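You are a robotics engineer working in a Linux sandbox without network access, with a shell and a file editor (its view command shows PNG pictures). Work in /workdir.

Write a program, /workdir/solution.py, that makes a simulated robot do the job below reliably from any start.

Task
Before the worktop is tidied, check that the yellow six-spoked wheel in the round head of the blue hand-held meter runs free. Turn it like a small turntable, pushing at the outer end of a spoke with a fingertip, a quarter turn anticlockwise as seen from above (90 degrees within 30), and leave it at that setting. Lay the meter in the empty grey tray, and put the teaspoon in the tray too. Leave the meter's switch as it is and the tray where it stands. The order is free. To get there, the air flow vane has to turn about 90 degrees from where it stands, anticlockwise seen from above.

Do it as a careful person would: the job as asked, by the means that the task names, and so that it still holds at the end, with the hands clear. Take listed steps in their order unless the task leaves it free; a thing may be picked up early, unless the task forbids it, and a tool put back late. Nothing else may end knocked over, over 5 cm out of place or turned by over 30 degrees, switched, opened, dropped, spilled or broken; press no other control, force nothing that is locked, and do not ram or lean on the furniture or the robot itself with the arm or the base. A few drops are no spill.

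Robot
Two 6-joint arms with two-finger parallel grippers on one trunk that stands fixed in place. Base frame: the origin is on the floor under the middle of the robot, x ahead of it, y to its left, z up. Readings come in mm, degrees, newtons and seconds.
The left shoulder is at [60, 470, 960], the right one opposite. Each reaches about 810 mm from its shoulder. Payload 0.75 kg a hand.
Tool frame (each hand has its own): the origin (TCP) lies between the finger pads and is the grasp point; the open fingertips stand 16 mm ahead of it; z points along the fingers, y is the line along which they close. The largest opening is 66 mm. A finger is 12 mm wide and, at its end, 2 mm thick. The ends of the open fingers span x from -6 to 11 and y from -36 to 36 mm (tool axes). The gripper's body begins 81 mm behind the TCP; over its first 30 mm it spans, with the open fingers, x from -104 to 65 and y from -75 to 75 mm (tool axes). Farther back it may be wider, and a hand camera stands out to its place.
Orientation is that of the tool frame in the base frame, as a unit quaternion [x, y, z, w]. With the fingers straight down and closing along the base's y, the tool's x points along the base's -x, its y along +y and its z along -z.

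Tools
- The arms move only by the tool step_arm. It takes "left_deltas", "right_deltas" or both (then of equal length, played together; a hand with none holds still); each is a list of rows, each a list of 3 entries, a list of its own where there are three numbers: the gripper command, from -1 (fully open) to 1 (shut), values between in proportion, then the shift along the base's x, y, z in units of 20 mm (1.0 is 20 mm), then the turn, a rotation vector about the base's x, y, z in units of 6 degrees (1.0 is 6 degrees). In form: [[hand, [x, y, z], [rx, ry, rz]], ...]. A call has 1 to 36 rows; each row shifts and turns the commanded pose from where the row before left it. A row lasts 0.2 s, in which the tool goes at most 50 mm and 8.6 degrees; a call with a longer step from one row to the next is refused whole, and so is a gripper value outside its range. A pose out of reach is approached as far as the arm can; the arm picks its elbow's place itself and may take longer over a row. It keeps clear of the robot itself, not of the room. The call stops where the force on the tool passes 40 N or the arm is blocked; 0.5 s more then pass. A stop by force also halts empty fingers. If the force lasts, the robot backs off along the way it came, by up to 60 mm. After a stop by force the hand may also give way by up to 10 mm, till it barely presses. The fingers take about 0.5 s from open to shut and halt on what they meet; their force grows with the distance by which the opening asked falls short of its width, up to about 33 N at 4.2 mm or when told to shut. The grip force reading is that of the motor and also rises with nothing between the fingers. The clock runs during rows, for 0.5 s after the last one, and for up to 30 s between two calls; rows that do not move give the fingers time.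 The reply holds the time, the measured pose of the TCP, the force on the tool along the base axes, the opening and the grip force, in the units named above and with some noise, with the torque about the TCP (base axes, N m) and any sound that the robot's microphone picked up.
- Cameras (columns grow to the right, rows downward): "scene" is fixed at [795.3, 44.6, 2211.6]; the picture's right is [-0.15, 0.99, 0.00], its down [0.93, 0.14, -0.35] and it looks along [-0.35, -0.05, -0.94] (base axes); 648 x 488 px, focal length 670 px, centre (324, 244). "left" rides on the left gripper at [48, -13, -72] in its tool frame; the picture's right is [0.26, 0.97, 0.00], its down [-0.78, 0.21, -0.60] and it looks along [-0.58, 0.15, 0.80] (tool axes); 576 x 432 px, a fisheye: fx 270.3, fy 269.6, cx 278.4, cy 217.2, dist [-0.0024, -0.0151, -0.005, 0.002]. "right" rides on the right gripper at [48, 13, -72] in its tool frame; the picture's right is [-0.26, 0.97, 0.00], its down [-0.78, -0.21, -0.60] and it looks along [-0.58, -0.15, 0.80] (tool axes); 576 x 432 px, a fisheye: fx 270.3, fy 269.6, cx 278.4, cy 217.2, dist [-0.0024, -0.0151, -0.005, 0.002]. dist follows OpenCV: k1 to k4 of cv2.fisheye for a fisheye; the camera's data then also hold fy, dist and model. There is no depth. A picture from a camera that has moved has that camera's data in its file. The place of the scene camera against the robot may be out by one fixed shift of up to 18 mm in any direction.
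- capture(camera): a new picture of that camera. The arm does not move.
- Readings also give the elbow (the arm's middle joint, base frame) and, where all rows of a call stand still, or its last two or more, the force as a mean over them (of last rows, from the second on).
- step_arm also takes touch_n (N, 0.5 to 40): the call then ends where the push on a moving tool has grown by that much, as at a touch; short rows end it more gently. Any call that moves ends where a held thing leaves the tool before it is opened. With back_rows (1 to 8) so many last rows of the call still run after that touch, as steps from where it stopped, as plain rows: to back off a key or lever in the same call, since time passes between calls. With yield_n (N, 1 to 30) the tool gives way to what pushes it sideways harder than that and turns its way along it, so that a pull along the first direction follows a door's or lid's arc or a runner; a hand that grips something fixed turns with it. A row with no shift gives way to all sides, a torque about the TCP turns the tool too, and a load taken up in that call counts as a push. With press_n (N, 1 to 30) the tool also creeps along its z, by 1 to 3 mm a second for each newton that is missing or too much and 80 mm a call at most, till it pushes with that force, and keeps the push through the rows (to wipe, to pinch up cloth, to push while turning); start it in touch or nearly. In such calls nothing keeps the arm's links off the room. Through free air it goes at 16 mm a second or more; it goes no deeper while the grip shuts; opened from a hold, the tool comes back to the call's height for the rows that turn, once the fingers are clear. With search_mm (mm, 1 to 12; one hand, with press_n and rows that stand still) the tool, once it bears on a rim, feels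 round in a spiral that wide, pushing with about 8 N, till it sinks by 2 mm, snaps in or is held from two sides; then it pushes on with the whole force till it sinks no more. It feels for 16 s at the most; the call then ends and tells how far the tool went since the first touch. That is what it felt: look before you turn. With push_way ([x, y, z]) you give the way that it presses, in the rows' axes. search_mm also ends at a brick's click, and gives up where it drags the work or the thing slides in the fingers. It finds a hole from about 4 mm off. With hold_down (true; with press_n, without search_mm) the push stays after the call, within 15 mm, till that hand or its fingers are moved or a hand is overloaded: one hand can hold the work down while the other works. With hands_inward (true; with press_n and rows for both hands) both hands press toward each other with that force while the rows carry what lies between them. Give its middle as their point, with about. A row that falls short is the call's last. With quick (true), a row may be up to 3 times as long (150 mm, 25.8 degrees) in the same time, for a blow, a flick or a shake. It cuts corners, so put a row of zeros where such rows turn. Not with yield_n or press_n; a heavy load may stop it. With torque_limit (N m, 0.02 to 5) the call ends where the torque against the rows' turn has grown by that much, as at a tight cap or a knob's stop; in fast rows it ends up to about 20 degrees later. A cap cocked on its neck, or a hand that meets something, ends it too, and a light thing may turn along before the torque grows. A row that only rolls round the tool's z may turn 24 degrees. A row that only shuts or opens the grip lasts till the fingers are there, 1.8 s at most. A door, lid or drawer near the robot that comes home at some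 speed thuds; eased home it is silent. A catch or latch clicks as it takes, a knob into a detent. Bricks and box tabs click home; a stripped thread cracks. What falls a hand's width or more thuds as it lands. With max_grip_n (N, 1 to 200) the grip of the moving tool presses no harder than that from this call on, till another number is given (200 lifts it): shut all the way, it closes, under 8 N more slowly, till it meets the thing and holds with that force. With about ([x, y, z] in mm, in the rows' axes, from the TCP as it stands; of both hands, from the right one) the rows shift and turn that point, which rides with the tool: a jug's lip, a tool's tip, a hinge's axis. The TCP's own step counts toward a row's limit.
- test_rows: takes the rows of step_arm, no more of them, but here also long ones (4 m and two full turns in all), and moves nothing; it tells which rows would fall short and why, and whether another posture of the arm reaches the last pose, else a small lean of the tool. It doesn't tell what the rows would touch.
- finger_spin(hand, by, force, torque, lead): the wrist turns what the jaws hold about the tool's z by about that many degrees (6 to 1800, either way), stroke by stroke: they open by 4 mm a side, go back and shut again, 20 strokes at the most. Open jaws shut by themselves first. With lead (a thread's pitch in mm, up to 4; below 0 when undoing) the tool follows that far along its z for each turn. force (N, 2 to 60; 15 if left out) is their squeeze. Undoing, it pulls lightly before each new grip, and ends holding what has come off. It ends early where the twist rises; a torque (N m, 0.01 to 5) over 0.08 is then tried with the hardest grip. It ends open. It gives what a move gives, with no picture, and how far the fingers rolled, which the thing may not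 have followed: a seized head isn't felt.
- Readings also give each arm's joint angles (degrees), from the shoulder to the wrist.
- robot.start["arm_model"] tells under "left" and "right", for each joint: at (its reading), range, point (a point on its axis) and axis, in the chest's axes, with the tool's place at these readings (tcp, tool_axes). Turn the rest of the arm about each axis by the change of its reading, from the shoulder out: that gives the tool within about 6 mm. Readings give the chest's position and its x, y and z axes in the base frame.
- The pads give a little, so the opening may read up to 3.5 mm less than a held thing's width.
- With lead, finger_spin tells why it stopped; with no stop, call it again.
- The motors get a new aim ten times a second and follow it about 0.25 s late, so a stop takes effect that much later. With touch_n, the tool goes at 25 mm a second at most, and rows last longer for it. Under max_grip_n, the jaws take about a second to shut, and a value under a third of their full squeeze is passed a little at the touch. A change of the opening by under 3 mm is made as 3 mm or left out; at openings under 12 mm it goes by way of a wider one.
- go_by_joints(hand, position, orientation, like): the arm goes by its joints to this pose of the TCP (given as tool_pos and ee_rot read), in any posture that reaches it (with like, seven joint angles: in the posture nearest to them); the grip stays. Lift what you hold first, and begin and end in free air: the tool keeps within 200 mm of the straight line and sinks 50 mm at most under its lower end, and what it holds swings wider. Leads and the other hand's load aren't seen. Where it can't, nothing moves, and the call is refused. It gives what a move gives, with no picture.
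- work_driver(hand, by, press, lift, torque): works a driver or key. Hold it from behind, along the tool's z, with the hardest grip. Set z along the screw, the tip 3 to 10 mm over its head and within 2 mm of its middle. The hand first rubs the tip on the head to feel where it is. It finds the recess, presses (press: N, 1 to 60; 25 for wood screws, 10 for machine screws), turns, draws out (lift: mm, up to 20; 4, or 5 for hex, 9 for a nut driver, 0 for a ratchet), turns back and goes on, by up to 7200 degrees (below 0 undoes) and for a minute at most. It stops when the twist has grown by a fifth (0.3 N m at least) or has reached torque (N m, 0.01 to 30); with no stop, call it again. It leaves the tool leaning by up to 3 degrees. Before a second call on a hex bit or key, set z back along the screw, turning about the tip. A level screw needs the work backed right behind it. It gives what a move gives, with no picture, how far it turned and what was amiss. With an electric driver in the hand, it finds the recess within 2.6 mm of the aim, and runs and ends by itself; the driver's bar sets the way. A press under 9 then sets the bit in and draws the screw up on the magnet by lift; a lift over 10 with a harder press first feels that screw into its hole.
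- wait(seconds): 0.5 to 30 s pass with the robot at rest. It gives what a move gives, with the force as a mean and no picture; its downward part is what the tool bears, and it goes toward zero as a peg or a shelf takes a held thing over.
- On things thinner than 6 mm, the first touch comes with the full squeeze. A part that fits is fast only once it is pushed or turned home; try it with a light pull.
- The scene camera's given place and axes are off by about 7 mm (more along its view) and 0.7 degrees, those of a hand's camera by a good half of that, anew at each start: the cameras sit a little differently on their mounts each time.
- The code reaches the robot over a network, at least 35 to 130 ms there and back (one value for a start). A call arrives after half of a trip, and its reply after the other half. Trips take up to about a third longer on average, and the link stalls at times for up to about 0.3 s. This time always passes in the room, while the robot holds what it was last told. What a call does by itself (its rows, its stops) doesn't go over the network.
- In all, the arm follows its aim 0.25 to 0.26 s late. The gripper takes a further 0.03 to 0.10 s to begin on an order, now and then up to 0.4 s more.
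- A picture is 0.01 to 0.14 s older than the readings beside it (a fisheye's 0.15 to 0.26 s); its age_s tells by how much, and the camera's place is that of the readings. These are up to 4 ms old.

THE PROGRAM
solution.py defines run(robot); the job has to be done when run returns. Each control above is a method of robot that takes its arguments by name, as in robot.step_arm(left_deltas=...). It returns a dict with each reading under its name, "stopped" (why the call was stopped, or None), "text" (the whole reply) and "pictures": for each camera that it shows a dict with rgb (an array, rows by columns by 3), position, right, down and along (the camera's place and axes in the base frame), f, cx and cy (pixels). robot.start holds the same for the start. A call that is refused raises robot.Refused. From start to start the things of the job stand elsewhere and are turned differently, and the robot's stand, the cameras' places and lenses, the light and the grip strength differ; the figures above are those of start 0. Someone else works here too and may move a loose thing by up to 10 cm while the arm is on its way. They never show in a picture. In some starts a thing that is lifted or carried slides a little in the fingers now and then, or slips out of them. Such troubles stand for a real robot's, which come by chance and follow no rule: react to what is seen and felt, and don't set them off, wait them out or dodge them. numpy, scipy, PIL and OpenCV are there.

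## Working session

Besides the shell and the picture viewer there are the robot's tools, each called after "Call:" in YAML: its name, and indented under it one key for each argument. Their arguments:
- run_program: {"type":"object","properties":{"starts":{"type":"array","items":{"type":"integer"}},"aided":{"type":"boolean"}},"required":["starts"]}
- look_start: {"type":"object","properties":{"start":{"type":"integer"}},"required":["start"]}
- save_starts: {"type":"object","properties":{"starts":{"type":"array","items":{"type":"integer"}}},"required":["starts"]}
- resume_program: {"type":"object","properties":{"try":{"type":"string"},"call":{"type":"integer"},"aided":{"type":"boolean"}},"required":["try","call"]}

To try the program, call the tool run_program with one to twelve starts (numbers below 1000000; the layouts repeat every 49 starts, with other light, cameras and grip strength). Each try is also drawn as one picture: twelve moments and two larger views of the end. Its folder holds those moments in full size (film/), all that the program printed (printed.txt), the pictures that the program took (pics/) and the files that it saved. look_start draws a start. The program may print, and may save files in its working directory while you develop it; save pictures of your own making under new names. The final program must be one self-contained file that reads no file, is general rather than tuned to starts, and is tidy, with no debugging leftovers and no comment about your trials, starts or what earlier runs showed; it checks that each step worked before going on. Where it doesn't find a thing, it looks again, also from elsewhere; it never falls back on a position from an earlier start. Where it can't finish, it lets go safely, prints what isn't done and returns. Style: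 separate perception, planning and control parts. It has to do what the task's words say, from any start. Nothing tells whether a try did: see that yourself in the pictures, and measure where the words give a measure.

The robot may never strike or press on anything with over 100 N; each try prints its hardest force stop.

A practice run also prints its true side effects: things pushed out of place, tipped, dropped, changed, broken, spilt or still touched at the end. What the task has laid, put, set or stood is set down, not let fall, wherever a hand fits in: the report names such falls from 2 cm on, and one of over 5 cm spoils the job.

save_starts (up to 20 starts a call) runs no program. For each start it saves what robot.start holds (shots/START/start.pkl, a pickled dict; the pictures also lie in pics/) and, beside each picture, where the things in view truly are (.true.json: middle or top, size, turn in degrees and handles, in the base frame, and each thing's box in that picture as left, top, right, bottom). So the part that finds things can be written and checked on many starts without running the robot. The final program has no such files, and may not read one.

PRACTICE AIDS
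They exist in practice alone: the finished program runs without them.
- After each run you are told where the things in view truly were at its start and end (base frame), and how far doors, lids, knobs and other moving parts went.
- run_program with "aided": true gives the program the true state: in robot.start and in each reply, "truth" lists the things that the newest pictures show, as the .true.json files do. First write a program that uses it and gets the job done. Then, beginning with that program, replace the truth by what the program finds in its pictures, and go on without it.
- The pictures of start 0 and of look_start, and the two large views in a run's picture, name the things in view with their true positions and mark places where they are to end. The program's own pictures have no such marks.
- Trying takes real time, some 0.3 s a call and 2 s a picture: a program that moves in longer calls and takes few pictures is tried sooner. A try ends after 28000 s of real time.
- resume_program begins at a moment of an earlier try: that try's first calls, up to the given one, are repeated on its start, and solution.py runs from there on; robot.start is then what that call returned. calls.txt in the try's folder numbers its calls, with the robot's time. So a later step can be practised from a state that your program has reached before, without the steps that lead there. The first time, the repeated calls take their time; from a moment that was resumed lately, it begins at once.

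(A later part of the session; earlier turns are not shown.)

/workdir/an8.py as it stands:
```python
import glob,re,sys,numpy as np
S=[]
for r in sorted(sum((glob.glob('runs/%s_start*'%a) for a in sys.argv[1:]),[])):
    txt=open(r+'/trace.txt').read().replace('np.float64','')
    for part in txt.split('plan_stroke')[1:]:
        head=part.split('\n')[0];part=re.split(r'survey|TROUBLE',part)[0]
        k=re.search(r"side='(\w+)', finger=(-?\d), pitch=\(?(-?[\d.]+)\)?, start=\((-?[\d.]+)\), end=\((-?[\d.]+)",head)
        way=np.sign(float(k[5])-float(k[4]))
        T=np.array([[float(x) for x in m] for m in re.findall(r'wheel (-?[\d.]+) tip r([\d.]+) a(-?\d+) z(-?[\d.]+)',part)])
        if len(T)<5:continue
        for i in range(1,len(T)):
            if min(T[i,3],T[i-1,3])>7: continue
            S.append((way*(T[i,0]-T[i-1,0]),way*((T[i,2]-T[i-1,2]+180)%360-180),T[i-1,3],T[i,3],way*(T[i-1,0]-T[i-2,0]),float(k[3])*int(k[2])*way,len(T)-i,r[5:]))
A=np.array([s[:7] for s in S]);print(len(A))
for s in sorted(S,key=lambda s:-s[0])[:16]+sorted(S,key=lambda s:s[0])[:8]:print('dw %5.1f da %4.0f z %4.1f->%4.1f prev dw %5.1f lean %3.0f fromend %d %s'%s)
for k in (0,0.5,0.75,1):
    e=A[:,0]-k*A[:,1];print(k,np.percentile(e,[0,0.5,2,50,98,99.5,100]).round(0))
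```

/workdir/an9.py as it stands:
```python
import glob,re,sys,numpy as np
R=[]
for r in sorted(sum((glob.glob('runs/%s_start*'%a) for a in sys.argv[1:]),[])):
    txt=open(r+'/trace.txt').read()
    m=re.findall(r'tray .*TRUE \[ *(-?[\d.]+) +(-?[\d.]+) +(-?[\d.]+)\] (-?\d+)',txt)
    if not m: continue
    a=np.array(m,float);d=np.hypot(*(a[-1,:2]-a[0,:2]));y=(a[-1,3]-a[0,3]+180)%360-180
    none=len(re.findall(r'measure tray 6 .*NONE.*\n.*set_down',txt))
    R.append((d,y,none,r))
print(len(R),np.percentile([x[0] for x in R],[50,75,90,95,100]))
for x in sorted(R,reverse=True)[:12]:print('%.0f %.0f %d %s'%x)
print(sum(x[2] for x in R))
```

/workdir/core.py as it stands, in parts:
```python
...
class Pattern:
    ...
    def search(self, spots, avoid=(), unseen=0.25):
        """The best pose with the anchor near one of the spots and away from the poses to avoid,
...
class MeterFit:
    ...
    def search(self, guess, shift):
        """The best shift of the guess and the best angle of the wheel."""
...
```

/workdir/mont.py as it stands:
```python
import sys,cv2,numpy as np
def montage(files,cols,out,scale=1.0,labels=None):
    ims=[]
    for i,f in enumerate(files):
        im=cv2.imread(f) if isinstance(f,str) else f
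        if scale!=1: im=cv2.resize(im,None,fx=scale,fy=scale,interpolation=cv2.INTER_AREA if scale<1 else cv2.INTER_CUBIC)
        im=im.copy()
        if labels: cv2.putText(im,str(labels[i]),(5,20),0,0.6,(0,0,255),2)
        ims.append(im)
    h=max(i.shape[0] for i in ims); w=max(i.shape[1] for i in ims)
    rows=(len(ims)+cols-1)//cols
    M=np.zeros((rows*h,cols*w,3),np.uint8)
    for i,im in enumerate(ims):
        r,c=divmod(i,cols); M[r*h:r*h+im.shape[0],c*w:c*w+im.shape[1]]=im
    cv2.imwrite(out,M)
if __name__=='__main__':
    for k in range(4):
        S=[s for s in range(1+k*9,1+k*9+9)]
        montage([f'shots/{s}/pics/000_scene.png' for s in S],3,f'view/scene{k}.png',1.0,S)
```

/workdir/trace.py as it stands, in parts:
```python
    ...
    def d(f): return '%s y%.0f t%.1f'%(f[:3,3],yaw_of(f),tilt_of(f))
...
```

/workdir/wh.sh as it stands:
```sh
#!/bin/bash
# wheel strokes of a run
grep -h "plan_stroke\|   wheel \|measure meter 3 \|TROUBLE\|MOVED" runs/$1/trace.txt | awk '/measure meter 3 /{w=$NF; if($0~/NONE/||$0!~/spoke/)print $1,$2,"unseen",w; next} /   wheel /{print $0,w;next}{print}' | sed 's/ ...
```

```bash
cd /workdir && for s in 102 123; do echo == $s; grep "plan_carry\|check_hold\|STOP\|MOVED\|touch_down\|SOUND\|TROUBLE\|meter 30\|goal rel\|search meter" runs/032_start$s/trace.txt | awk '/plan_carry/{p=1} p' | sed 's/np.float64//g; s/  */ /g; s/the commanded pose is now the measured one//;s/ measure//' | cut -c1-140 | head -48; done; python an8.py 031 032 | sed -n '1,4p;18,20p;26,29p'; python an10.py 032 | head -8; python an9.py 032 | head -3
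```

```text
== 102
 89.9 #52 plan_carry left 0.81 hold [-12. 0.2 23. ] y0 p-0 place [387.8 70.3 918. ] y-179 t0.0 rel [ 0. 24. 3.] y180 t0.0
104.1 #59 meter 30 0.79 [40 61 28 15] 0.98 [456.3 190. 918.4] y173 t1.3 spoke 53.9 TRUE [457. 195. 929.] 173 t0 w83.5
121.9 #75 check_hold gap 54.5 hold [-11.8 0.3 20.9] y0 p0.7 thing [455.2 189.3 914.6] y173 t0.4 slack 91
125.0 #76 STOP stopped in row 8 (left hand): the held thing left the tool;  F [-0.9 0.5 0.2] gap 0.0
125.0 #76 TROUBLE stopped in row 8 (left hand): the held thing left the tool; 
129.7 #79 search meter 0.98 [445.5 182.9 915. ] y-180 t0.0 TRUE [450. 189. 929.] 179 t0 w83.5
136.4 #82 meter 30 0.91 [40 78 42 24] 0.99 [448.6 182.7 915.4] y179 t1.1 spoke 53.3 TRUE [450. 189. 929.] 179 t0 w83.5
136.4 #82 plan_carry left 0.38 hold [10. -0.2 23. ] y180 p-0 place [395.6 70.4 918. ] y-179 t0.0 rel [ 0. 18. 3.] y180 t0.0
152.4 #89 meter 30 0.48 [40 74 47 30] 0.99 [448.4 184.5 917.5] y179 t0.7 spoke 53.5 TRUE [450. 189. 929.] 179 t0 w83.5
165.9 #100 check_hold gap 54.5 hold [ 9.6 -0.3 21.8] y-180 p-0.2 thing [448.7 182.3 914.8] y178 t0.2 slack 108
168.8 #101 STOP stopped in row 9 (left hand): the held thing left the tool;  F [ 8.2 -7.2 5.8] gap 0.0
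168.8 #101 TROUBLE stopped in row 9 (left hand): the held thing left the tool; 
175.8 #103 search meter 1.0 [455.5 176.2 915. ] y-174 t0.0 TRUE [450. 175. 929.] -174 t0 w83.5
182.6 #106 meter 30 0.95 [40 78 44 31] 0.98 [449.6 169.7 916.1] y-174 t1.5 spoke 53.3 TRUE [450. 175. 929.] -174 t0 w83.5
182.6 #106 TROUBLE no arm can take the meter there
193.0 #108 search meter 1.0 [449.1 182.5 915. ] y-174 t0.0 TRUE [450. 175. 929.] -174 t0 w83.5
199.7 #111 meter 30 0.94 [40 78 45 33] 0.98 [445.5 167.9 914.7] y-174 t0.1 spoke 53.4 TRUE [450. 175. 929.] -174 t0 w83.5
199.7 #111 plan_carry left 0.14 hold [-31.2 0.2 22.3] y0 p-20 place [391. 63.3 918. ] y1 t0.0 rel [-0. 18. 3.] y-0 t0.0
221.9 #118 meter 30 0.61 [40 46 24 9] 1.00 [447.5 174.3 918.4] y-174 t3.5 spoke 52.8 TRUE [450. 175. 929.] -174 t0 w83.5
236.7 #129 MOVED air flow meter [ 0. -2. 0.]
236.7 #130 check_hold gap 55.7 hold [-30.9 -1. 21.3] y-2 p-20.3 thing [448.1 167.8 914.9] y-174 t0.2 slack 37
238.9 #132 check_hold gap 55.1 hold [-31. -0.4 22.7] y-2 p-19.8 thing [450.3 161.7 968.5] y-174 t12.3 slack 37
249.1 #137 check_hold gap 55.1 hold [-31. -0.3 22.4] y-2 p-20.1 thing [385.6 61.4 975.6] y1 t1.3 slack 79
249.1 #137 carry_to_tray goal rel [ 0. 24. 3.] y-0 t0.0
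262.7 #148 touch_down [ 1. -1.2 2.9] F[-3.3 4.8 4.6] slack 106
275.7 #155 meter 30 0.9 [40 69 39 20] 0.99 [391. 67.5 924.9] y1 t1.0 spoke 53.3 TRUE [394. 72. 933.] 1 t0 w83.5
285.3 #160 plan_carry right 0.88 hold [-13.3 0.2 18. ] y0 p20 place [393.1 8.2 918. ] y-172 t0.0 rel [ 0. -36. 3.] y-172 t0.0
289.2 #163 meter 30 0.65 [40 56 38 24] 0.98 [393.6 70.1 922.9] y-0 t0.9 spoke 54.1 TRUE [394. 72. 933.] 1 t0 w83.5
310.2 #178 touch_down [ 0.5 -0.1 -2. ] F[-9.9 -6.8 2.4] slack 63
312.1 #180 check_hold gap 6.1 hold [-13.3 0.2 18. ] y0 p20.0 thing [ 500.7 -190.7 913. ] y125 t0.2 slack 63
314.1 #182 check_hold gap 5.8 hold [-13.3 0.2 18. ] y0 p20.0 thing [ 500.5 -191.1 970.5] y125 t0.2 slack 43
318.3 #185 check_hold gap 5.8 hold [-13.3 0.2 18. ] y0 p20.0 thing [397.6 14.7 976.1] y-172 t9.0 slack 33
319.6 #187 check_hold gap 5.8 hold [-13.3 0.2 18. ] y0 p20.0 thing [376.6 21.9 982.7] y-172 t8.3 slack 36
319.6 #187 carry_to_tray goal rel [-20. -36. 3.] y-172 t0.0
332.8 #198 touch_down [-0.9 1.8 2.5] F[-0.5 -1.6 3.9] slack 38
346.2 #206 meter 30 0.66 [40 56 36 24] 0.97 [403.2 66.2 936.7] y-0 t4.0 spoke -5.9 TRUE [394. 73. 933.] 1 t0 w83.5
350.6 #208 search meter 0.99 [390.4 68.3 915. ] y1 t0.0 TRUE [394. 73. 933.] 1 t0 w83.5
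356.4 #211 meter 30 0.91 [40 64 45 27] 0.96 [391.5 65.8 917.5] y0 t0.5 spoke 53.5 TRUE [394. 73. 933.] 1 t0 w83.5
356.4 #211 plan_carry left 0.48 hold [-15.2 0.2 22.8] y0 p-12 place [429.3 78.6 918. ] y4 t0.0 rel [ 0. 18. 3.] y-0 t0.0
357.9 #213 meter 30 0.87 [40 65 45 26] 0.96 [391.8 62.3 923.1] y1 t1.3 spoke 53.5 TRUE [394. 73. 933.] 1 t0 w83.5
366.0 #218 meter 30 0.8 [40 76 29 16] 0.97 [388.3 64.5 922.7] y0 t1.2 spoke 53.4 TRUE [394. 73. 933.] 1 t0 w83.5
380.5 #231 check_hold gap 54.5 hold [-15. 0.7 21.6] y-0 p-12.0 thing [390.4 63.5 916.9] y0 t0.2 slack 97
382.6 #233 check_hold gap 54.5 hold [-15. 0.6 21.6] y-0 p-11.8 thing [390.1 62.2 969.2] y0 t0.4 slack 75
384.0 #235 check_hold gap 54.5 hold [-15. 0.6 21.6] y-0 p-11.8 thing [389.3 60.7 970.5] y-1 t0.4 slack 75
385.5 #237 check_hold gap 54.5 hold [-15. 0.6 21.6] y-0 p-11.8 thing [392.1 62.8 968.2] y-1 t0.6 slack 79
385.5 #237 carry_to_tray goal rel [-0. 24. 3.] y-0 t0.0
397.6 #247 touch_down [1.3 1.1 3.1] F[-8.2 11.2 1.7] slack 100
410.2 #254 meter 30 0.93 [40 68 37 21] 0.98 [393.6 71. 925. ] y0 t1.3 spoke 53.4 TRUE [396. 76. 933.] 1 t0 w83.5
== 123
173.0 #99 plan_carry left 0.06 hold [-23.7 -0.1 25. ] y180 p20 place [528.2 75.3 918. ] y-111 t0.0 rel [ 0. 18. 3.] y8 t0.0
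189.3 #106 meter 30 0.91 [40 51 39 27] 0.99 [516.6 328.4 921.6] y-12 t0.4 spoke 6.8 TRUE [513. 328. 929.] -12 t0 w97.0
203.2 #117 check_hold gap 54.4 hold [-23.4 -0.1 24. ] y180 p20.2 thing [515.6 327.2 915.2] y-13 t0.2 slack 184
205.5 #119 check_hold gap 54.4 hold [-23.4 -0.2 24. ] y-180 p20.2 thing [514.8 327.9 966.6] y-13 t0.7 slack 160
208.3 #120 STOP stopped in row 7 (left hand): the held thing left the tool;  F [-9.6 4.7 -5.1] gap 0.0
208.3 #120 TROUBLE stopped in row 7 (left hand): the held thing left the tool; 
214.7 #124 search meter 0.94 [520.3 276.3 915. ] y-41 t0.0 TRUE [519. 274. 929.] -41 t0 w97.0
220.9 #127 meter 30 0.97 [40 68 45 28] 1.00 [520.9 276.5 916.8] y-40 t0.4 spoke 7.0 TRUE [519. 274. 929.] -41 t0 w97.0
220.9 #127 plan_carry left 0.05 hold [-11.7 -0.1 25.2] y180 p27 place [528. 75.6 918. ] y-111 t0.0 rel [ 0. 18. 3.] y8 t0.0
236.7 #134 meter 30 0.84 [40 49 37 27] 1.00 [519.4 271.9 920. ] y-41 t0.8 spoke 7.3 TRUE [519. 274. 929.] -41 t0 w97.0
253.1 #148 check_hold gap 54.4 hold [-12.5 -0. 24.3] y180 p27.4 thing [519.8 270.3 914.8] y-41 t0.2 slack 172
255.6 #150 check_hold gap 54.4 hold [-12.3 -0. 24.2] y180 p27.4 thing [519.8 270.2 971.8] y-41 t0.6 slack 146
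260.5 #153 check_hold gap 54.4 hold [-29.3 0.2 24.9] y179 p27.6 thing [525.1 47.2 979.5] y-112 t18.9 slack 31
262.2 #155 check_hold gap 54.4 hold [-29.8 0.2 25. ] y179 p27.7 thing [529.9 67.3 988. ] y-119 t22.6 slack 30
262.2 #155 carry_to_tray goal rel [-4. 12. 3.] y0 t0.0
283.6 #172 TROUBLE the hand met something too soon
285.6 #174 check_hold gap 54.4 hold [-29.8 0.2 25. ] y179 p27.7 thing [537.5 67.6 974.5] y-120 t21.8 slack 24
308.9 #190 touch_down [ 2.4 -1.4 2. ] F[-2.7 0.9 6.9] slack 189
319.6 #196 search meter 0.94 [509.9 286.7 915. ] y-41 t0.0 TRUE [508. 285. 929.] -41 t0 w97.0
326.0 #199 meter 30 0.95 [40 71 48 29] 1.00 [511.1 288.2 918.7] y-40 t0.7 spoke 6.8 TRUE [508. 285. 929.] -41 t0 w97.0
326.0 #199 plan_carry left 0.01 hold [-32.8 0.2 21.6] y0 p-27 place [537.3 61.7 918. ] y-111 t0.0 rel [ 0. 18. 3.] y8 t0.0
342.2 #206 meter 30 0.95 [40 72 47 29] 0.99 [507.8 282.7 920.5] y-41 t1.2 spoke 6.9 TRUE [508. 285. 929.] -41 t0 w97.0
357.2 #218 check_hold gap 54.4 hold [-32.7 0.2 19.9] y0 p-27.3 thing [508. 282.5 915.1] y-42 t0.6 slack 201
359.4 #220 check_hold gap 54.4 hold [-32.7 0.2 20.1] y0 p-26.9 thing [507.8 284.8 970.5] y-42 t0.5 slack 176
364.1 #223 check_hold gap 54.4 hold [-32.6 0.2 19.8] y0 p-27.2 thing [533.7 68. 979.2] y-112 t17.5 slack 30
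365.7 #225 check_hold gap 54.4 hold [-32.6 0.2 19.8] y0 p-27.2 thing [532.8 70.7 987.2] y-112 t16.6 slack 30
365.7 #225 carry_to_tray goal rel [ 0. 18. 3.] y8 t0.0
380.0 #236 touch_down [ 1.1 -1.7 8.8] F[-11. 6.7 1. ] slack 36
384.2 #238 MOVED air flow meter [ 2. -1. 0.]
394.1 #243 meter 30 0.66 [40 58 47 22] 0.99 [535. 72.4 922.4] y-108 t1.7 spoke 6.9 TRUE [530. 72. 933.] -110 t0 w97.0
403.4 #248 plan_carry right 0.06 hold [-13.3 0.2 18. ] y0 p20 place [405. -75. 915.] y-80 t0.0 rel [189.3 -24.9 0. ] y38 t0.0
427.2 #265 touch_down [-0.2 -0.7 -0.9] F[-16.8 -5.9 1.1] slack 49
429.3 #266 MOVED teaspoon [ 3. -2. 0.]
429.3 #267 check_hold gap 5.6 hold [-13.3 0.2 18. ] y0 p20.0 thing [ 579. -226.7 913. ] y-111 t0.2 slack 48
431.5 #269 check_hold gap 5.6 hold [-13.3 0.2 18. ] y0 p20.0 thing [ 581.6 -225.3 970.8] y-112 t3.5 slack 34
449.6 #282 touch_down [-0.3 0.6 -2.1] F[-3.3 -2.9 5.6] slack 92
471.5 #295 plan_carry left 0.15 hold [-31.7 -0.1 18. ] y180 p20 place [474.7 79.7 918. ] y-110 t0.0 rel [ 20. -36. 3.] y8 t0.0
480.5 #299 meter 30 0.71 [40 59 46 18] 0.99 [535.5 71.8 922.4] y-108 t1.4 spoke 6.4 TRUE [530. 72. 933.] -110 t0 w97.0
500.7 #314 touch_down [0.1 0.5 1. ] F[ 1.9 -1.7 7.1] slack 31
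502.6 #316 check_hold gap 6.4 hold [-31.7 -0.1 18. ] y180 p20.0 thing [409.6 -83.8 914.4] y-79 t10.3 slack 30
505.0 #318 check_hold gap 6.4 hold [-31.7 -0.1 18. ] y180 p20.0 thing [419.9 -85.2 983.9] y-80 t26.7 slack 35
509.1 #321 check_hold gap 6.4 hold [-31.7 -0.1 18. ] y180 p20.0 thing [474.7 79. 978.2] y-110 t4.6 slack 36
509.1 #321 carry_to_tray goal rel [ 20. -36. 3.] y8 t0.0
524.3 #333 touch_down [-0.5 -0. 4.2] F[-18.1 13.2 -0.4] slack 40
537.3 #341 meter 30 0.7 [40 55 48 20] 0.98 [535.5 72.6 922.8] y-108 t1.4 spoke 6.4 TRUE [530. 72. 933.] -110 t0 w97.0
246
dw  25.6 da   16 z -0.7->-1.8 prev dw  12.9 lean -25 fromend 9 031_start3
dw  25.0 da   18 z  0.6->-0.6 prev dw   1.2 lean  22 fromend 11 032_start111
dw  23.4 da   20 z -0.2-> 0.2 prev dw  11.8 lean  22 fromend 9 031_start119
dw  -7.0 da   -5 z  8.9-> 0.6 prev dw   0.1 lean  15 fromend 10 032_start123
dw  -6.5 da    9 z  0.3->-1.5 prev dw  -0.2 lean  22 fromend 6 031_start119
dw  -4.4 da    3 z -0.4-> 0.6 prev dw  -0.9 lean  22 fromend 13 032_start111
0 [-7. -6. -3.  5. 21. 25. 26.]
0.5 [-11. -10.  -6.   3.  13.  15.  18.]
0.75 [-16. -13. -10.   2.   9.  11.  14.]
1 [-21. -18. -13.   0.   7.   9.  11.]
seen 0 2 rms [12.3 10.6  1. ] max [17.3 14.9  1. ]
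seen 1 12 rms [2.5 3.4 1.3] max [5. 9. 3.]
-17.3  14.9   -1 0 left p27 032_start123
  0.7  -9.0    3 1 right p27 032_start120
 -1.0   5.7    2 1 left p-27 032_start123
  5.0   1.0   -1 1 left p34 032_start117
 -4.5   0.9    0 1 left p27 032_start129
  3.5  -1.8    0 1 left p-0 032_start99
12 [0.  0.  0.9 1.  1. ]
1 0 0 runs/032_start129
1 0 0 runs/032_start120
```

```bash
cd /workdir && grep "measure tray" runs/032_start102/trace.txt | tail -9 | sed 's/  */ /g' | cut -c1-120; ./wh.sh 032_start123 70 | cut -c1-75;  python lp.py 032_start102:t206,t213 032_start123:t155,t153
```

```text
289.2 #163 measure tray 30 0.39 [22 17 11 16] 0.67 [395.5 52.7 915. ] y1 t2.0 TRUE [394. 50. 935.] 1 t0
318.3 #185 measure tray 6 [ 0 17 0 15] 0.86 [396.8 54.8 912.3] y-0 t0.8 TRUE [394. 50. 935.] 1 t0
319.6 #187 measure tray 6 [ 0 19 0 16] 0.88 [396.6 54.7 915.2] y-0 t0.3 TRUE [394. 50. 935.] 1 t0
346.2 #206 measure tray 30 0.41 [23 21 1 11] 0.51 [422. 71.2 897.5] y4 t4.7 TRUE [394. 51. 935.] 1 t0
357.9 #213 measure tray 30 0.42 [20 44 17 12] 0.89 [393.1 41.7 910.2] y0 t1.3 TRUE [394. 51. 935.] 1 t0
364.8 #216 measure tray 6 [ 5 11 24 14] 0.92 [390.8 39.5 910.1] y-0 t1.6 TRUE [394. 51. 935.] 1 t0
384.0 #235 measure tray 6 [ 1 10 7 15] 0.87 [391.7 41.7 911.1] y-0 t0.9 TRUE [394. 51. 935.] 1 t0
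385.5 #237 measure tray 6 [ 0 9 6 15] 0.86 [390.8 40.9 914.5] y-0 t0.2 TRUE [394. 51. 935.] 1 t0
410.2 #254 measure tray 30 0.4 [16 23 19 15] 0.92 [392.7 43.1 911.8] y0 t0.6 TRUE [394. 51. 935.] 1 t0
 22.3 #11 plan_stroke Stroke(side='left', finger=1, pitch=(15.0), start=(64
 29.0 #16 wheel -0.3 tip r17.1 a69 z39.3 F[26.6 -5.1 4.4] 
 30.4 #18 wheel -0.2 tip r15.5 a69 z24.5 F[-12. 3.5 -1.2] 
 32.1 #20 wheel -0.3 tip r14.9 a63 z18.6 F[26.8 -5.4 2.6] w-0.0
 33.6 #22 wheel -0.2 tip r14.2 a61 z11.2 F[ 4.8 -1. 6.7] w-0.0
 35.0 #24 wheel -0.3 tip r14.4 a73 z9.9 F[-23.7 5.2 -4.5] w-0.0
 36.5 #26 wheel -0.3 tip r16.4 a64 z18.0 F[ 2.5 -0.5 -5.8] w-0.0
 38.2 #28 wheel -0.2 tip r18.4 a61 z4.9 F[ 4.6 -0.4 7.2] w-0.0
 39.7 #30 wheel -0.1 tip r16.6 a64 z8.9 F[22.1 -5.3 0.4] w-0.0
 48.8 #33 wheel -7.1 tip r13.6 a59 z0.6 F[15.4 -2.9 17.2] w-6.9
 48.8 #34 wheel -7.2 tip r13.6 a59 z0.6 F[15.4 -2.9 17.2] w-7.1
 57.9 #37 wheel 13.7 tip r16.6 a86 z0.3 F[25.3 -5.6 1.8] w13.9
 57.9 #38 wheel 13.7 tip r16.6 a86 z0.4 F[25.3 -5.6 1.8] w14.1
 61.1 #40 wheel 14.8 tip r16.2 a87 z0.1 F[25.1 -6. 3.4] w15.3
 64.0 #42 wheel 26.8 tip r16.2 a100 z0.2 F[22. -6.5 0.5] w27.2
 66.7 #44 wheel 39.0 tip r16.1 a111 z-0.0 F[13.3 -3.1 -2.1] w40.1
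 73.5 #46 wheel 45.5 tip r16.3 a118 z-0.4 F[-13.3 5.2 4.1] w45.9
 81.2 #48 wheel 58.2 tip r18.1 a130 z0.1 F[ 2.1 0.1 -7.6] w59.5
 87.1 #50 wheel 61.1 tip r16.5 a132 z18.6 F[ -2.3 0.8 -10.6] w61.7
103.8 #60 plan_stroke Stroke(side='left', finger=1, pitch=(22.0), start=(66
110.6 #65 wheel 61.3 tip r14.9 a72 z30.8 F[ 5.4 -0.5 7.6] w61.7
112.3 #67 wheel 61.5 tip r16.2 a66 z14.5 F[ 4.6 -1.8 6.6] w61.7
113.7 #69 wheel 61.4 tip r15.9 a73 z5.0 F[ 5.5 -0.6 7.3] w61.7
115.2 #71 wheel 61.3 tip r15.4 a71 z3.9 F[-19. 5.1 -2.7] w61.7
116.7 #73 wheel 61.5 tip r15.8 a66 z4.6 F[-10.9 1.7 -2.2] w61.7
120.2 #75 wheel 61.5 tip r17.9 a59 z3.4 F[ 5.7 -0.8 5.7] w61.7
129.1 #78 wheel 61.4 tip r15.7 a80 z4.3 F[19.1 -4.2 -0.5] w61.7
131.9 #80 wheel 64.6 tip r15.2 a89 z2.0 F[21.3 -5.5 3.1] w65.2
135.0 #82 wheel 80.5 tip r15.2 a104 z2.0 F[15.9 -4.1 -0.5] w81.0
141.7 #84 wheel 82.4 tip r15.2 a106 z1.6 F[-10.8 5. 7.5] w82.8
144.0 #86 wheel 81.4 tip r15.1 a106 z1.6 F[-12. 4.2 5.6] w83.4
151.4 #88 wheel 96.6 tip r15.9 a120 z2.1 F[ 1.9 -1. -6.4] w97.0
157.5 #90 wheel 96.7 tip r16.4 a122 z16.3 F[ 1.5 0.1 -8.8] w97.0
208.3 #120 TROUBLE stopped in row 7 (left hand): the held thing left the to
283.6 #172 TROUBLE the hand met something too soon
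384.2 #238 MOVED air flow meter [ 2. -1. 0.]
429.3 #266 MOVED teaspoon [ 3. -2. 0.]
```

View /workdir/view/m.png

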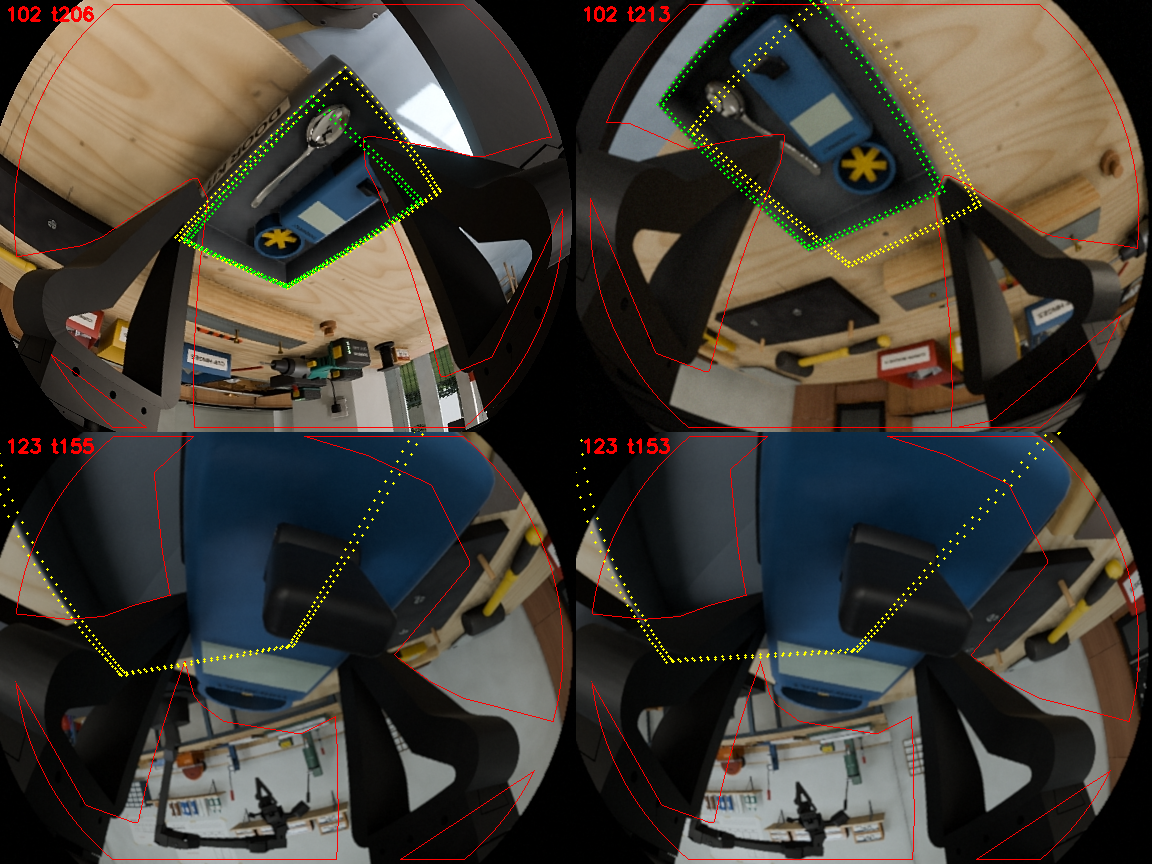

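```bash
cd /workdir && grep " #1\(48\|50\|53\|55\|74\) .*measure meter" runs/032_start123/trace.txt | sed 's/  */ /g' | cut -c1-160;  python lp.py 032_start123:m150,m153,m155,m174
cat > an12.py <<'E'
# changes of the measured hold of the meter within a carry, and the measured minus true place along the meter
import glob,re,sys,numpy as np
num=r' *(-?[\d.]+)'
n=0
for r in sorted(sum((glob.glob('runs/%s_start*'%a) for a in sys.argv[1:]),[])):
    prev=None;last=''
    for l in open(r+'/trace.txt'):
        if ' pick ' in l: prev=None;shape=l.split()[-1]
        if 'measure meter' in l:last=l
        m=re.search(r'check_hold gap ([\d.]+) hold \['+num*3,l)
        if m and shape=='meter':
            h=np.array(m.groups()[1:],float);n+=1
            if prev is not None and np.linalg.norm(h-prev)>3:print(r[5:],(h-prev).round(0),re.sub(' +',' ',last.strip())[:135])
            prev=h
print(n)
E
python an12.py 018 022 023 029 030 031 032
```

```text
253.1 #148 measure meter 4 [25 0 16 23] 0.74 [519.8 270.3 914.8] y-41 t0.2 TRUE [519. 274. 929.] -40 t0 w97.0
255.6 #150 measure meter 4 [25 0 19 23] 0.78 [519.8 270.2 971.8] y-41 t0.6 TRUE [518. 273. 986.] -41 t1 w97.0
260.5 #153 measure meter 4 [15 0 16 21] 0.63 [525.1 47.2 979.5] y-112 t18.9 TRUE [528. 68. 995.] -111 t19 w97.0
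262.2 #155 measure meter 4 [14 0 20 20] 0.66 [529.9 67.3 988. ] y-119 t22.6 TRUE [ 535. 89. 1004.] -119 t23 w97.0
285.6 #174 measure meter 4 [12 0 4 0] 0.28 NONE TRUE [543. 88. 989.] -121 t26 w97.0
285.6 #174 measure meter 12 0.17 [1 0 0 0] 0.03 NONE TRUE [543. 88. 989.] -121 t26 w97.0
018_start10 [-0. -1.  7.] 112.5 #79 measure meter 4 [13 30 30 17] 0.70 [449.3 8.5 968.6] y-28 t13.4 spoke 54.5 TRUE [447. 7. 978.] -31 t14 w83.9
018_start15 [2. 0. 7.] 109.7 #69 measure meter 4 [35 65 24 12] 0.95 [374.6 -50.6 967. ] y-0 t10.3 spoke 7.0 TRUE [379. -40. 981.] 0 t10 w96.9
022_start0 [ 5.  3. -1.] 343.8 #211 measure meter 4 [19 0 0 8] 0.55 [467.9 -97.6 970. ] y-3 t2.3 TRUE [ 474. -109. 978.] -3 t4 w88.2
023_start23 [-2.  3.  1.] 181.7 #117 measure meter 4 [37 9 28 15] 0.86 [ 410. -175.5 964.5] y172 t2.4 TRUE [ 408. -173. 975.] 175 t3 w89.1
023_start26 [ 1. -0.  8.] 109.5 #73 measure meter 4 [37 56 29 12] 1.00 [423.4 -47.4 955.2] y-99 t9.0 spoke 11.8 TRUE [423. -43. 969.] -99 t10 w102.0
023_start28 [0. 1. 5.] 138.8 #99 measure meter 4 [39 43 35 28] 1.00 [403.7 25.6 964.4] y-92 t4.0 spoke -2.8 TRUE [409. 34. 977.] -94 t4 w87.3
023_start29 [ 2.  4. -0.] 182.2 #127 measure meter 4 [22 0 0 4] 0.58 [486.4 -90.3 970.9] y2 t0.8 TRUE [ 487. -100. 974.] -1 t2 w85.2
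023_start29 [ 1.  4. -0.] 261.2 #178 measure meter 4 [22 0 0 7] 0.62 [486.6 -87. 971.9] y3 t0.4 TRUE [488. -96. 976.] -1 t2 w85.2
030_start119 [ 3. -0. -2.] 111.1 #83 measure meter 4 [39 5 24 25] 0.96 [387.2 -55.1 969.5] y-23 t8.4 TRUE [392. -50. 976.] -29 t8 w95.1
030_start128 [ 2. -2. 21.] 239.4 #165 measure meter 12 0.63 [40 35 17 14] 0.68 [371.6 86.8 950.9] y21 t6.4 spoke -1.4 TRUE [371. 81. 965.] 20 t6 w148.5
031_start18 [ 1. -3.  2.] 135.8 #80 measure meter 4 [30 21 30 27] 0.92 [403.4 0.7 966.9] y-0 t9.4 spoke 11.4 TRUE [400. 3. 979.] 2 t7 w100.3
032_start120 [ 2.  3. -1.] 211.2 #130 measure meter 4 [25 0 21 11] 0.70 [ 469.9 -116.1 971.6] y117 t1.5 TRUE [ 475. -115. 987.] 119 t2 w91.0
032_start123 [-17.   0.   1.] 260.5 #153 measure meter 4 [15 0 16 21] 0.63 [525.1 47.2 979.5] y-112 t18.9 TRUE [528. 68. 995.] -111 t19 w97.0
317
```

View /workdir/view/m.png

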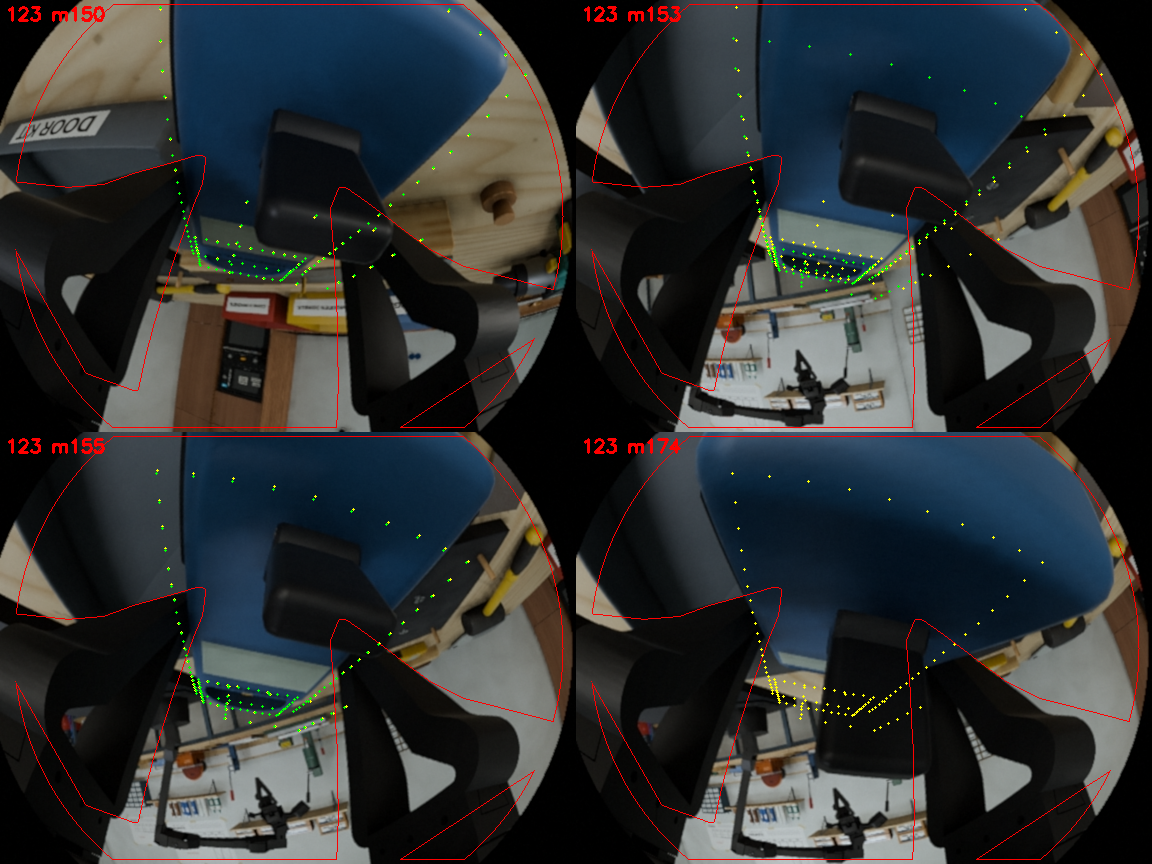

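```bash
cd /workdir && ls && wc -l src/*.py && cat src/d_world.py
```

```text
an1.py
an10.py
an11.py
an12.py
an2.py
an3.py
an4.py
an5.py
an6.py
an7.py
an8.py
an9.py
build.py
cam.py
core.py
e1.py
e10.py
e11.py
e12.py
e13.py
e14.py
e15.py
e16.py
e2.py
e3.py
e4.py
e5.py
e6.py
e7.py
e8.py
e9.py
ed.py
ev.sh
explib.py
geo1.py
geo2.py
geo3.py
inject.py
inject2.py
jl.py
jp.py
kin.py
lp.py
mont.py
mv.py
old
p1.py
p2.py
p3.py
p4.py
p5.py
pics
q1.py
q10.py
q2.py
q3.py
q9.pkl
q9.py
res.py
runs
sc.py
shots
showlog.py
skipwheel.py
sm.sh
solution.py
src
start0
summ.py
t1.py
t2.py
t3.py
t4.py
tol.py
tr.sh
trace.py
v1.py
v2.py
v3.py
view
w1.py
w2.py
w3.py
w4.py
w5.py
w6.py
wh.sh
x1.py
x2.py
x3.py
x4.py
x5.py
x6.py
  178 src/a_head.py
  325 src/b_view.py
  110 src/c_meter.py
  127 src/d_world.py
  129 src/e_kin.py
  197 src/f_plan.py
  143 src/g_arm.py
  423 src/h_job.py
 1632 total


Sighting = namedtuple("Sighting", "pose spoke share")


def pattern_of(shape, view, near, tray=None):
    if shape is SPOON:
        return spoon_pattern(view, near, tray)
    return toppled_pattern(view) if shape is TOPPLED else meter_pattern(view)


def search_for(shape, view, avoid=(), around=None, tray=None):
    """Look for a thing all over the worktop, or round a pose, which may be in a tray.
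    Returns its pose, or None."""
    spacing = 10 if shape is TRAY else 5
    spots = grid(np.arange(*WORK_X, spacing), np.arange(*WORK_Y, spacing), [WORKTOP_Z])
    if around is not None:
        spots = spots[np.linalg.norm(spots - around[:3, 3], axis=1) < 170]
    if not len(spots):
        return None
    nearest = spots[view.scale(spots).argmax()]
    pattern = tray_pattern(view, around) if shape is TRAY else pattern_of(shape, view, nearest, tray)
    frame, likeness = pattern.search(spots, avoid)
    return flat_pose(*frame[:2, 3], yaw_of(frame)) if likeness > LEAST_LIKENESS[shape] else None


def measure(shape, view, guess, spread, tray=None):
    """A thing's pose in a hand camera's picture near a guess and, for the meter, the angle of a
    spoke. spread is how far off the guess may be in shift, tilt and yaw. None if it is not there."""
    shift, tilt, yaw = spread
    if shape in (SPOON, TOPPLED):
        frame, likeness = pattern_of(shape, view, guess[:3, 3], tray).refine(guess, [shift, shift, 0, 0, 0, yaw])
        return Sighting(frame, None, likeness) if likeness > 0.7 * LEAST_LIKENESS[shape] else None
    rough = shift > 8
    if rough:
        pattern = meter_pattern(view, 0.5) if shape is METER else tray_pattern(view, guess)
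        guess, _ = pattern.refine(guess, [shift, shift, 12, tilt, tilt, yaw])
        spread = (4, 3, 2)
    if shape is TRAY:
        fit = TrayFit(view, flat_pose(*guess[:2, 3], yaw_of(guess)) if rough else guess)
        return Sighting(fit.pose, None, fit.share) if fit.seen or (fit.sides_seen and not rough) else None
    fit = MeterFit(view, guess, spread)
    if not (fit.wheel_seen or fit.body_seen):
        return None
    return Sighting(fit.pose, fit.wheel if fit.wheel_seen else None, fit.share)


class Wheel:
    """How far the wheel has turned. Its spokes are alike, so it is followed in small steps."""

    def __init__(self):
        self.first, self.turned = None, 0.0

    def note(self, spoke, expected=0.0):
        """Take in a spoke's angle. Returns how far the wheel has turned since the last one."""
        if self.first is None:
            self.first = spoke
        change = expected + wrap(spoke - self.spoke - expected, SPOKE_PITCH)
        self.turned += change
        return change

    @property
    def spoke(self):
        return self.first + self.turned

    @property
    def lacking(self):
        return WHEEL_TURN - self.turned


class World:
    """Where the things are, and what else stands on the worktop."""

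    CELL, CORNER, CELLS = 5.0, np.array([100.0, -800.0]), (170, 320)

    def __init__(self):
        self.poses = {}
        self.room = self.footing = np.zeros(self.CELLS)

    def update(self, shape, frame):
        """Note a thing's pose. What lies in the tray keeps its place in it."""
        if shape is TRAY:
            change = frame @ inverse(self.poses[TRAY])
            self.poses.update({other: change @ self.poses[other] for other in GRIPS if self.in_tray(other)})
        self.poses[shape] = frame

    def map_worktop(self, view):
        """Measure for each cell how far off other things are (room), and bare wood ends (footing)."""
        cells = np.insert(self.CORNER + self.CELL * np.indices(self.CELLS).transpose(1, 2, 0), 2, WORKTOP_Z, 2)
        in_picture = view.sees(cells)
        for shape, frame in self.poses.items():
            view.hide_thing(shape, frame)
        covered = ndimage.binary_dilation(in_picture & ~view.sees(cells), iterations=2)
        wooden = in_picture & (view.at(view.woodiness, cells) > 0.5)
        bare = wooden & (view.at(view.shade, cells) > 0.6)
        wide = ndimage.binary_opening(bare, iterations=2)
        patches, _ = ndimage.label(wide | covered)
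        largest = wide & (patches == 1 + np.bincount(patches[wide], minlength=2)[1:].argmax())
        worktop = np.zeros(self.CELLS, np.uint8)
        if largest.any():
            cv2.fillConvexPoly(worktop, cv2.convexHull(cv2.findNonZero(largest.astype(np.uint8))), 1)
        worktop = ndimage.binary_erosion(worktop, iterations=2)
        self.room = self.CELL * ndimage.distance_transform_edt(~ndimage.binary_opening(worktop & ~wooden & ~covered))
        self.footing = self.CELL * ndimage.distance_transform_edt(worktop & ~ndimage.binary_opening(~bare & ~covered))

    def at(self, layer, points):
        cells = np.clip((points[..., :2] - self.CORNER) / self.CELL + 0.5, 0, np.array(self.CELLS) - 1).astype(int)
        return layer[cells[..., 0], cells[..., 1]]

    def obstacles(self, without):
        return [(box, frame) for shape, frame in self.poses.items() if shape is not without for box in shape.boxes]

    def clutter_gap(self, points):
        """How far points are beside the unknown things, and how far above them."""
        return np.maximum(self.at(self.room, points) - CLUTTER_MARGIN, 0), points[..., 2] - WORKTOP_Z - CLUTTER_HEIGHT

    def over_tray(self, points):
        return (np.abs(apply(inverse(self.poses[TRAY]), points)[..., :2]) < TRAY_OUTSIDE).all(-1)

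    def tray_under(self, shape):
        """The tray's pose if a thing's middle is over it, else None."""
        return self.poses[TRAY] if shape is not TRAY and self.over_tray(self.poses[shape][:3, 3]) else None

    def in_tray(self, shape):
        """Whether a thing is within the tray's rim. Only the meter's ends are measured well enough to count."""
        points = footprint(shape) * (1 if shape is METER else 0.7)
        return {shape, TRAY} <= set(self.poses) and self.over_tray(apply(self.poses[shape], points)).all()
```

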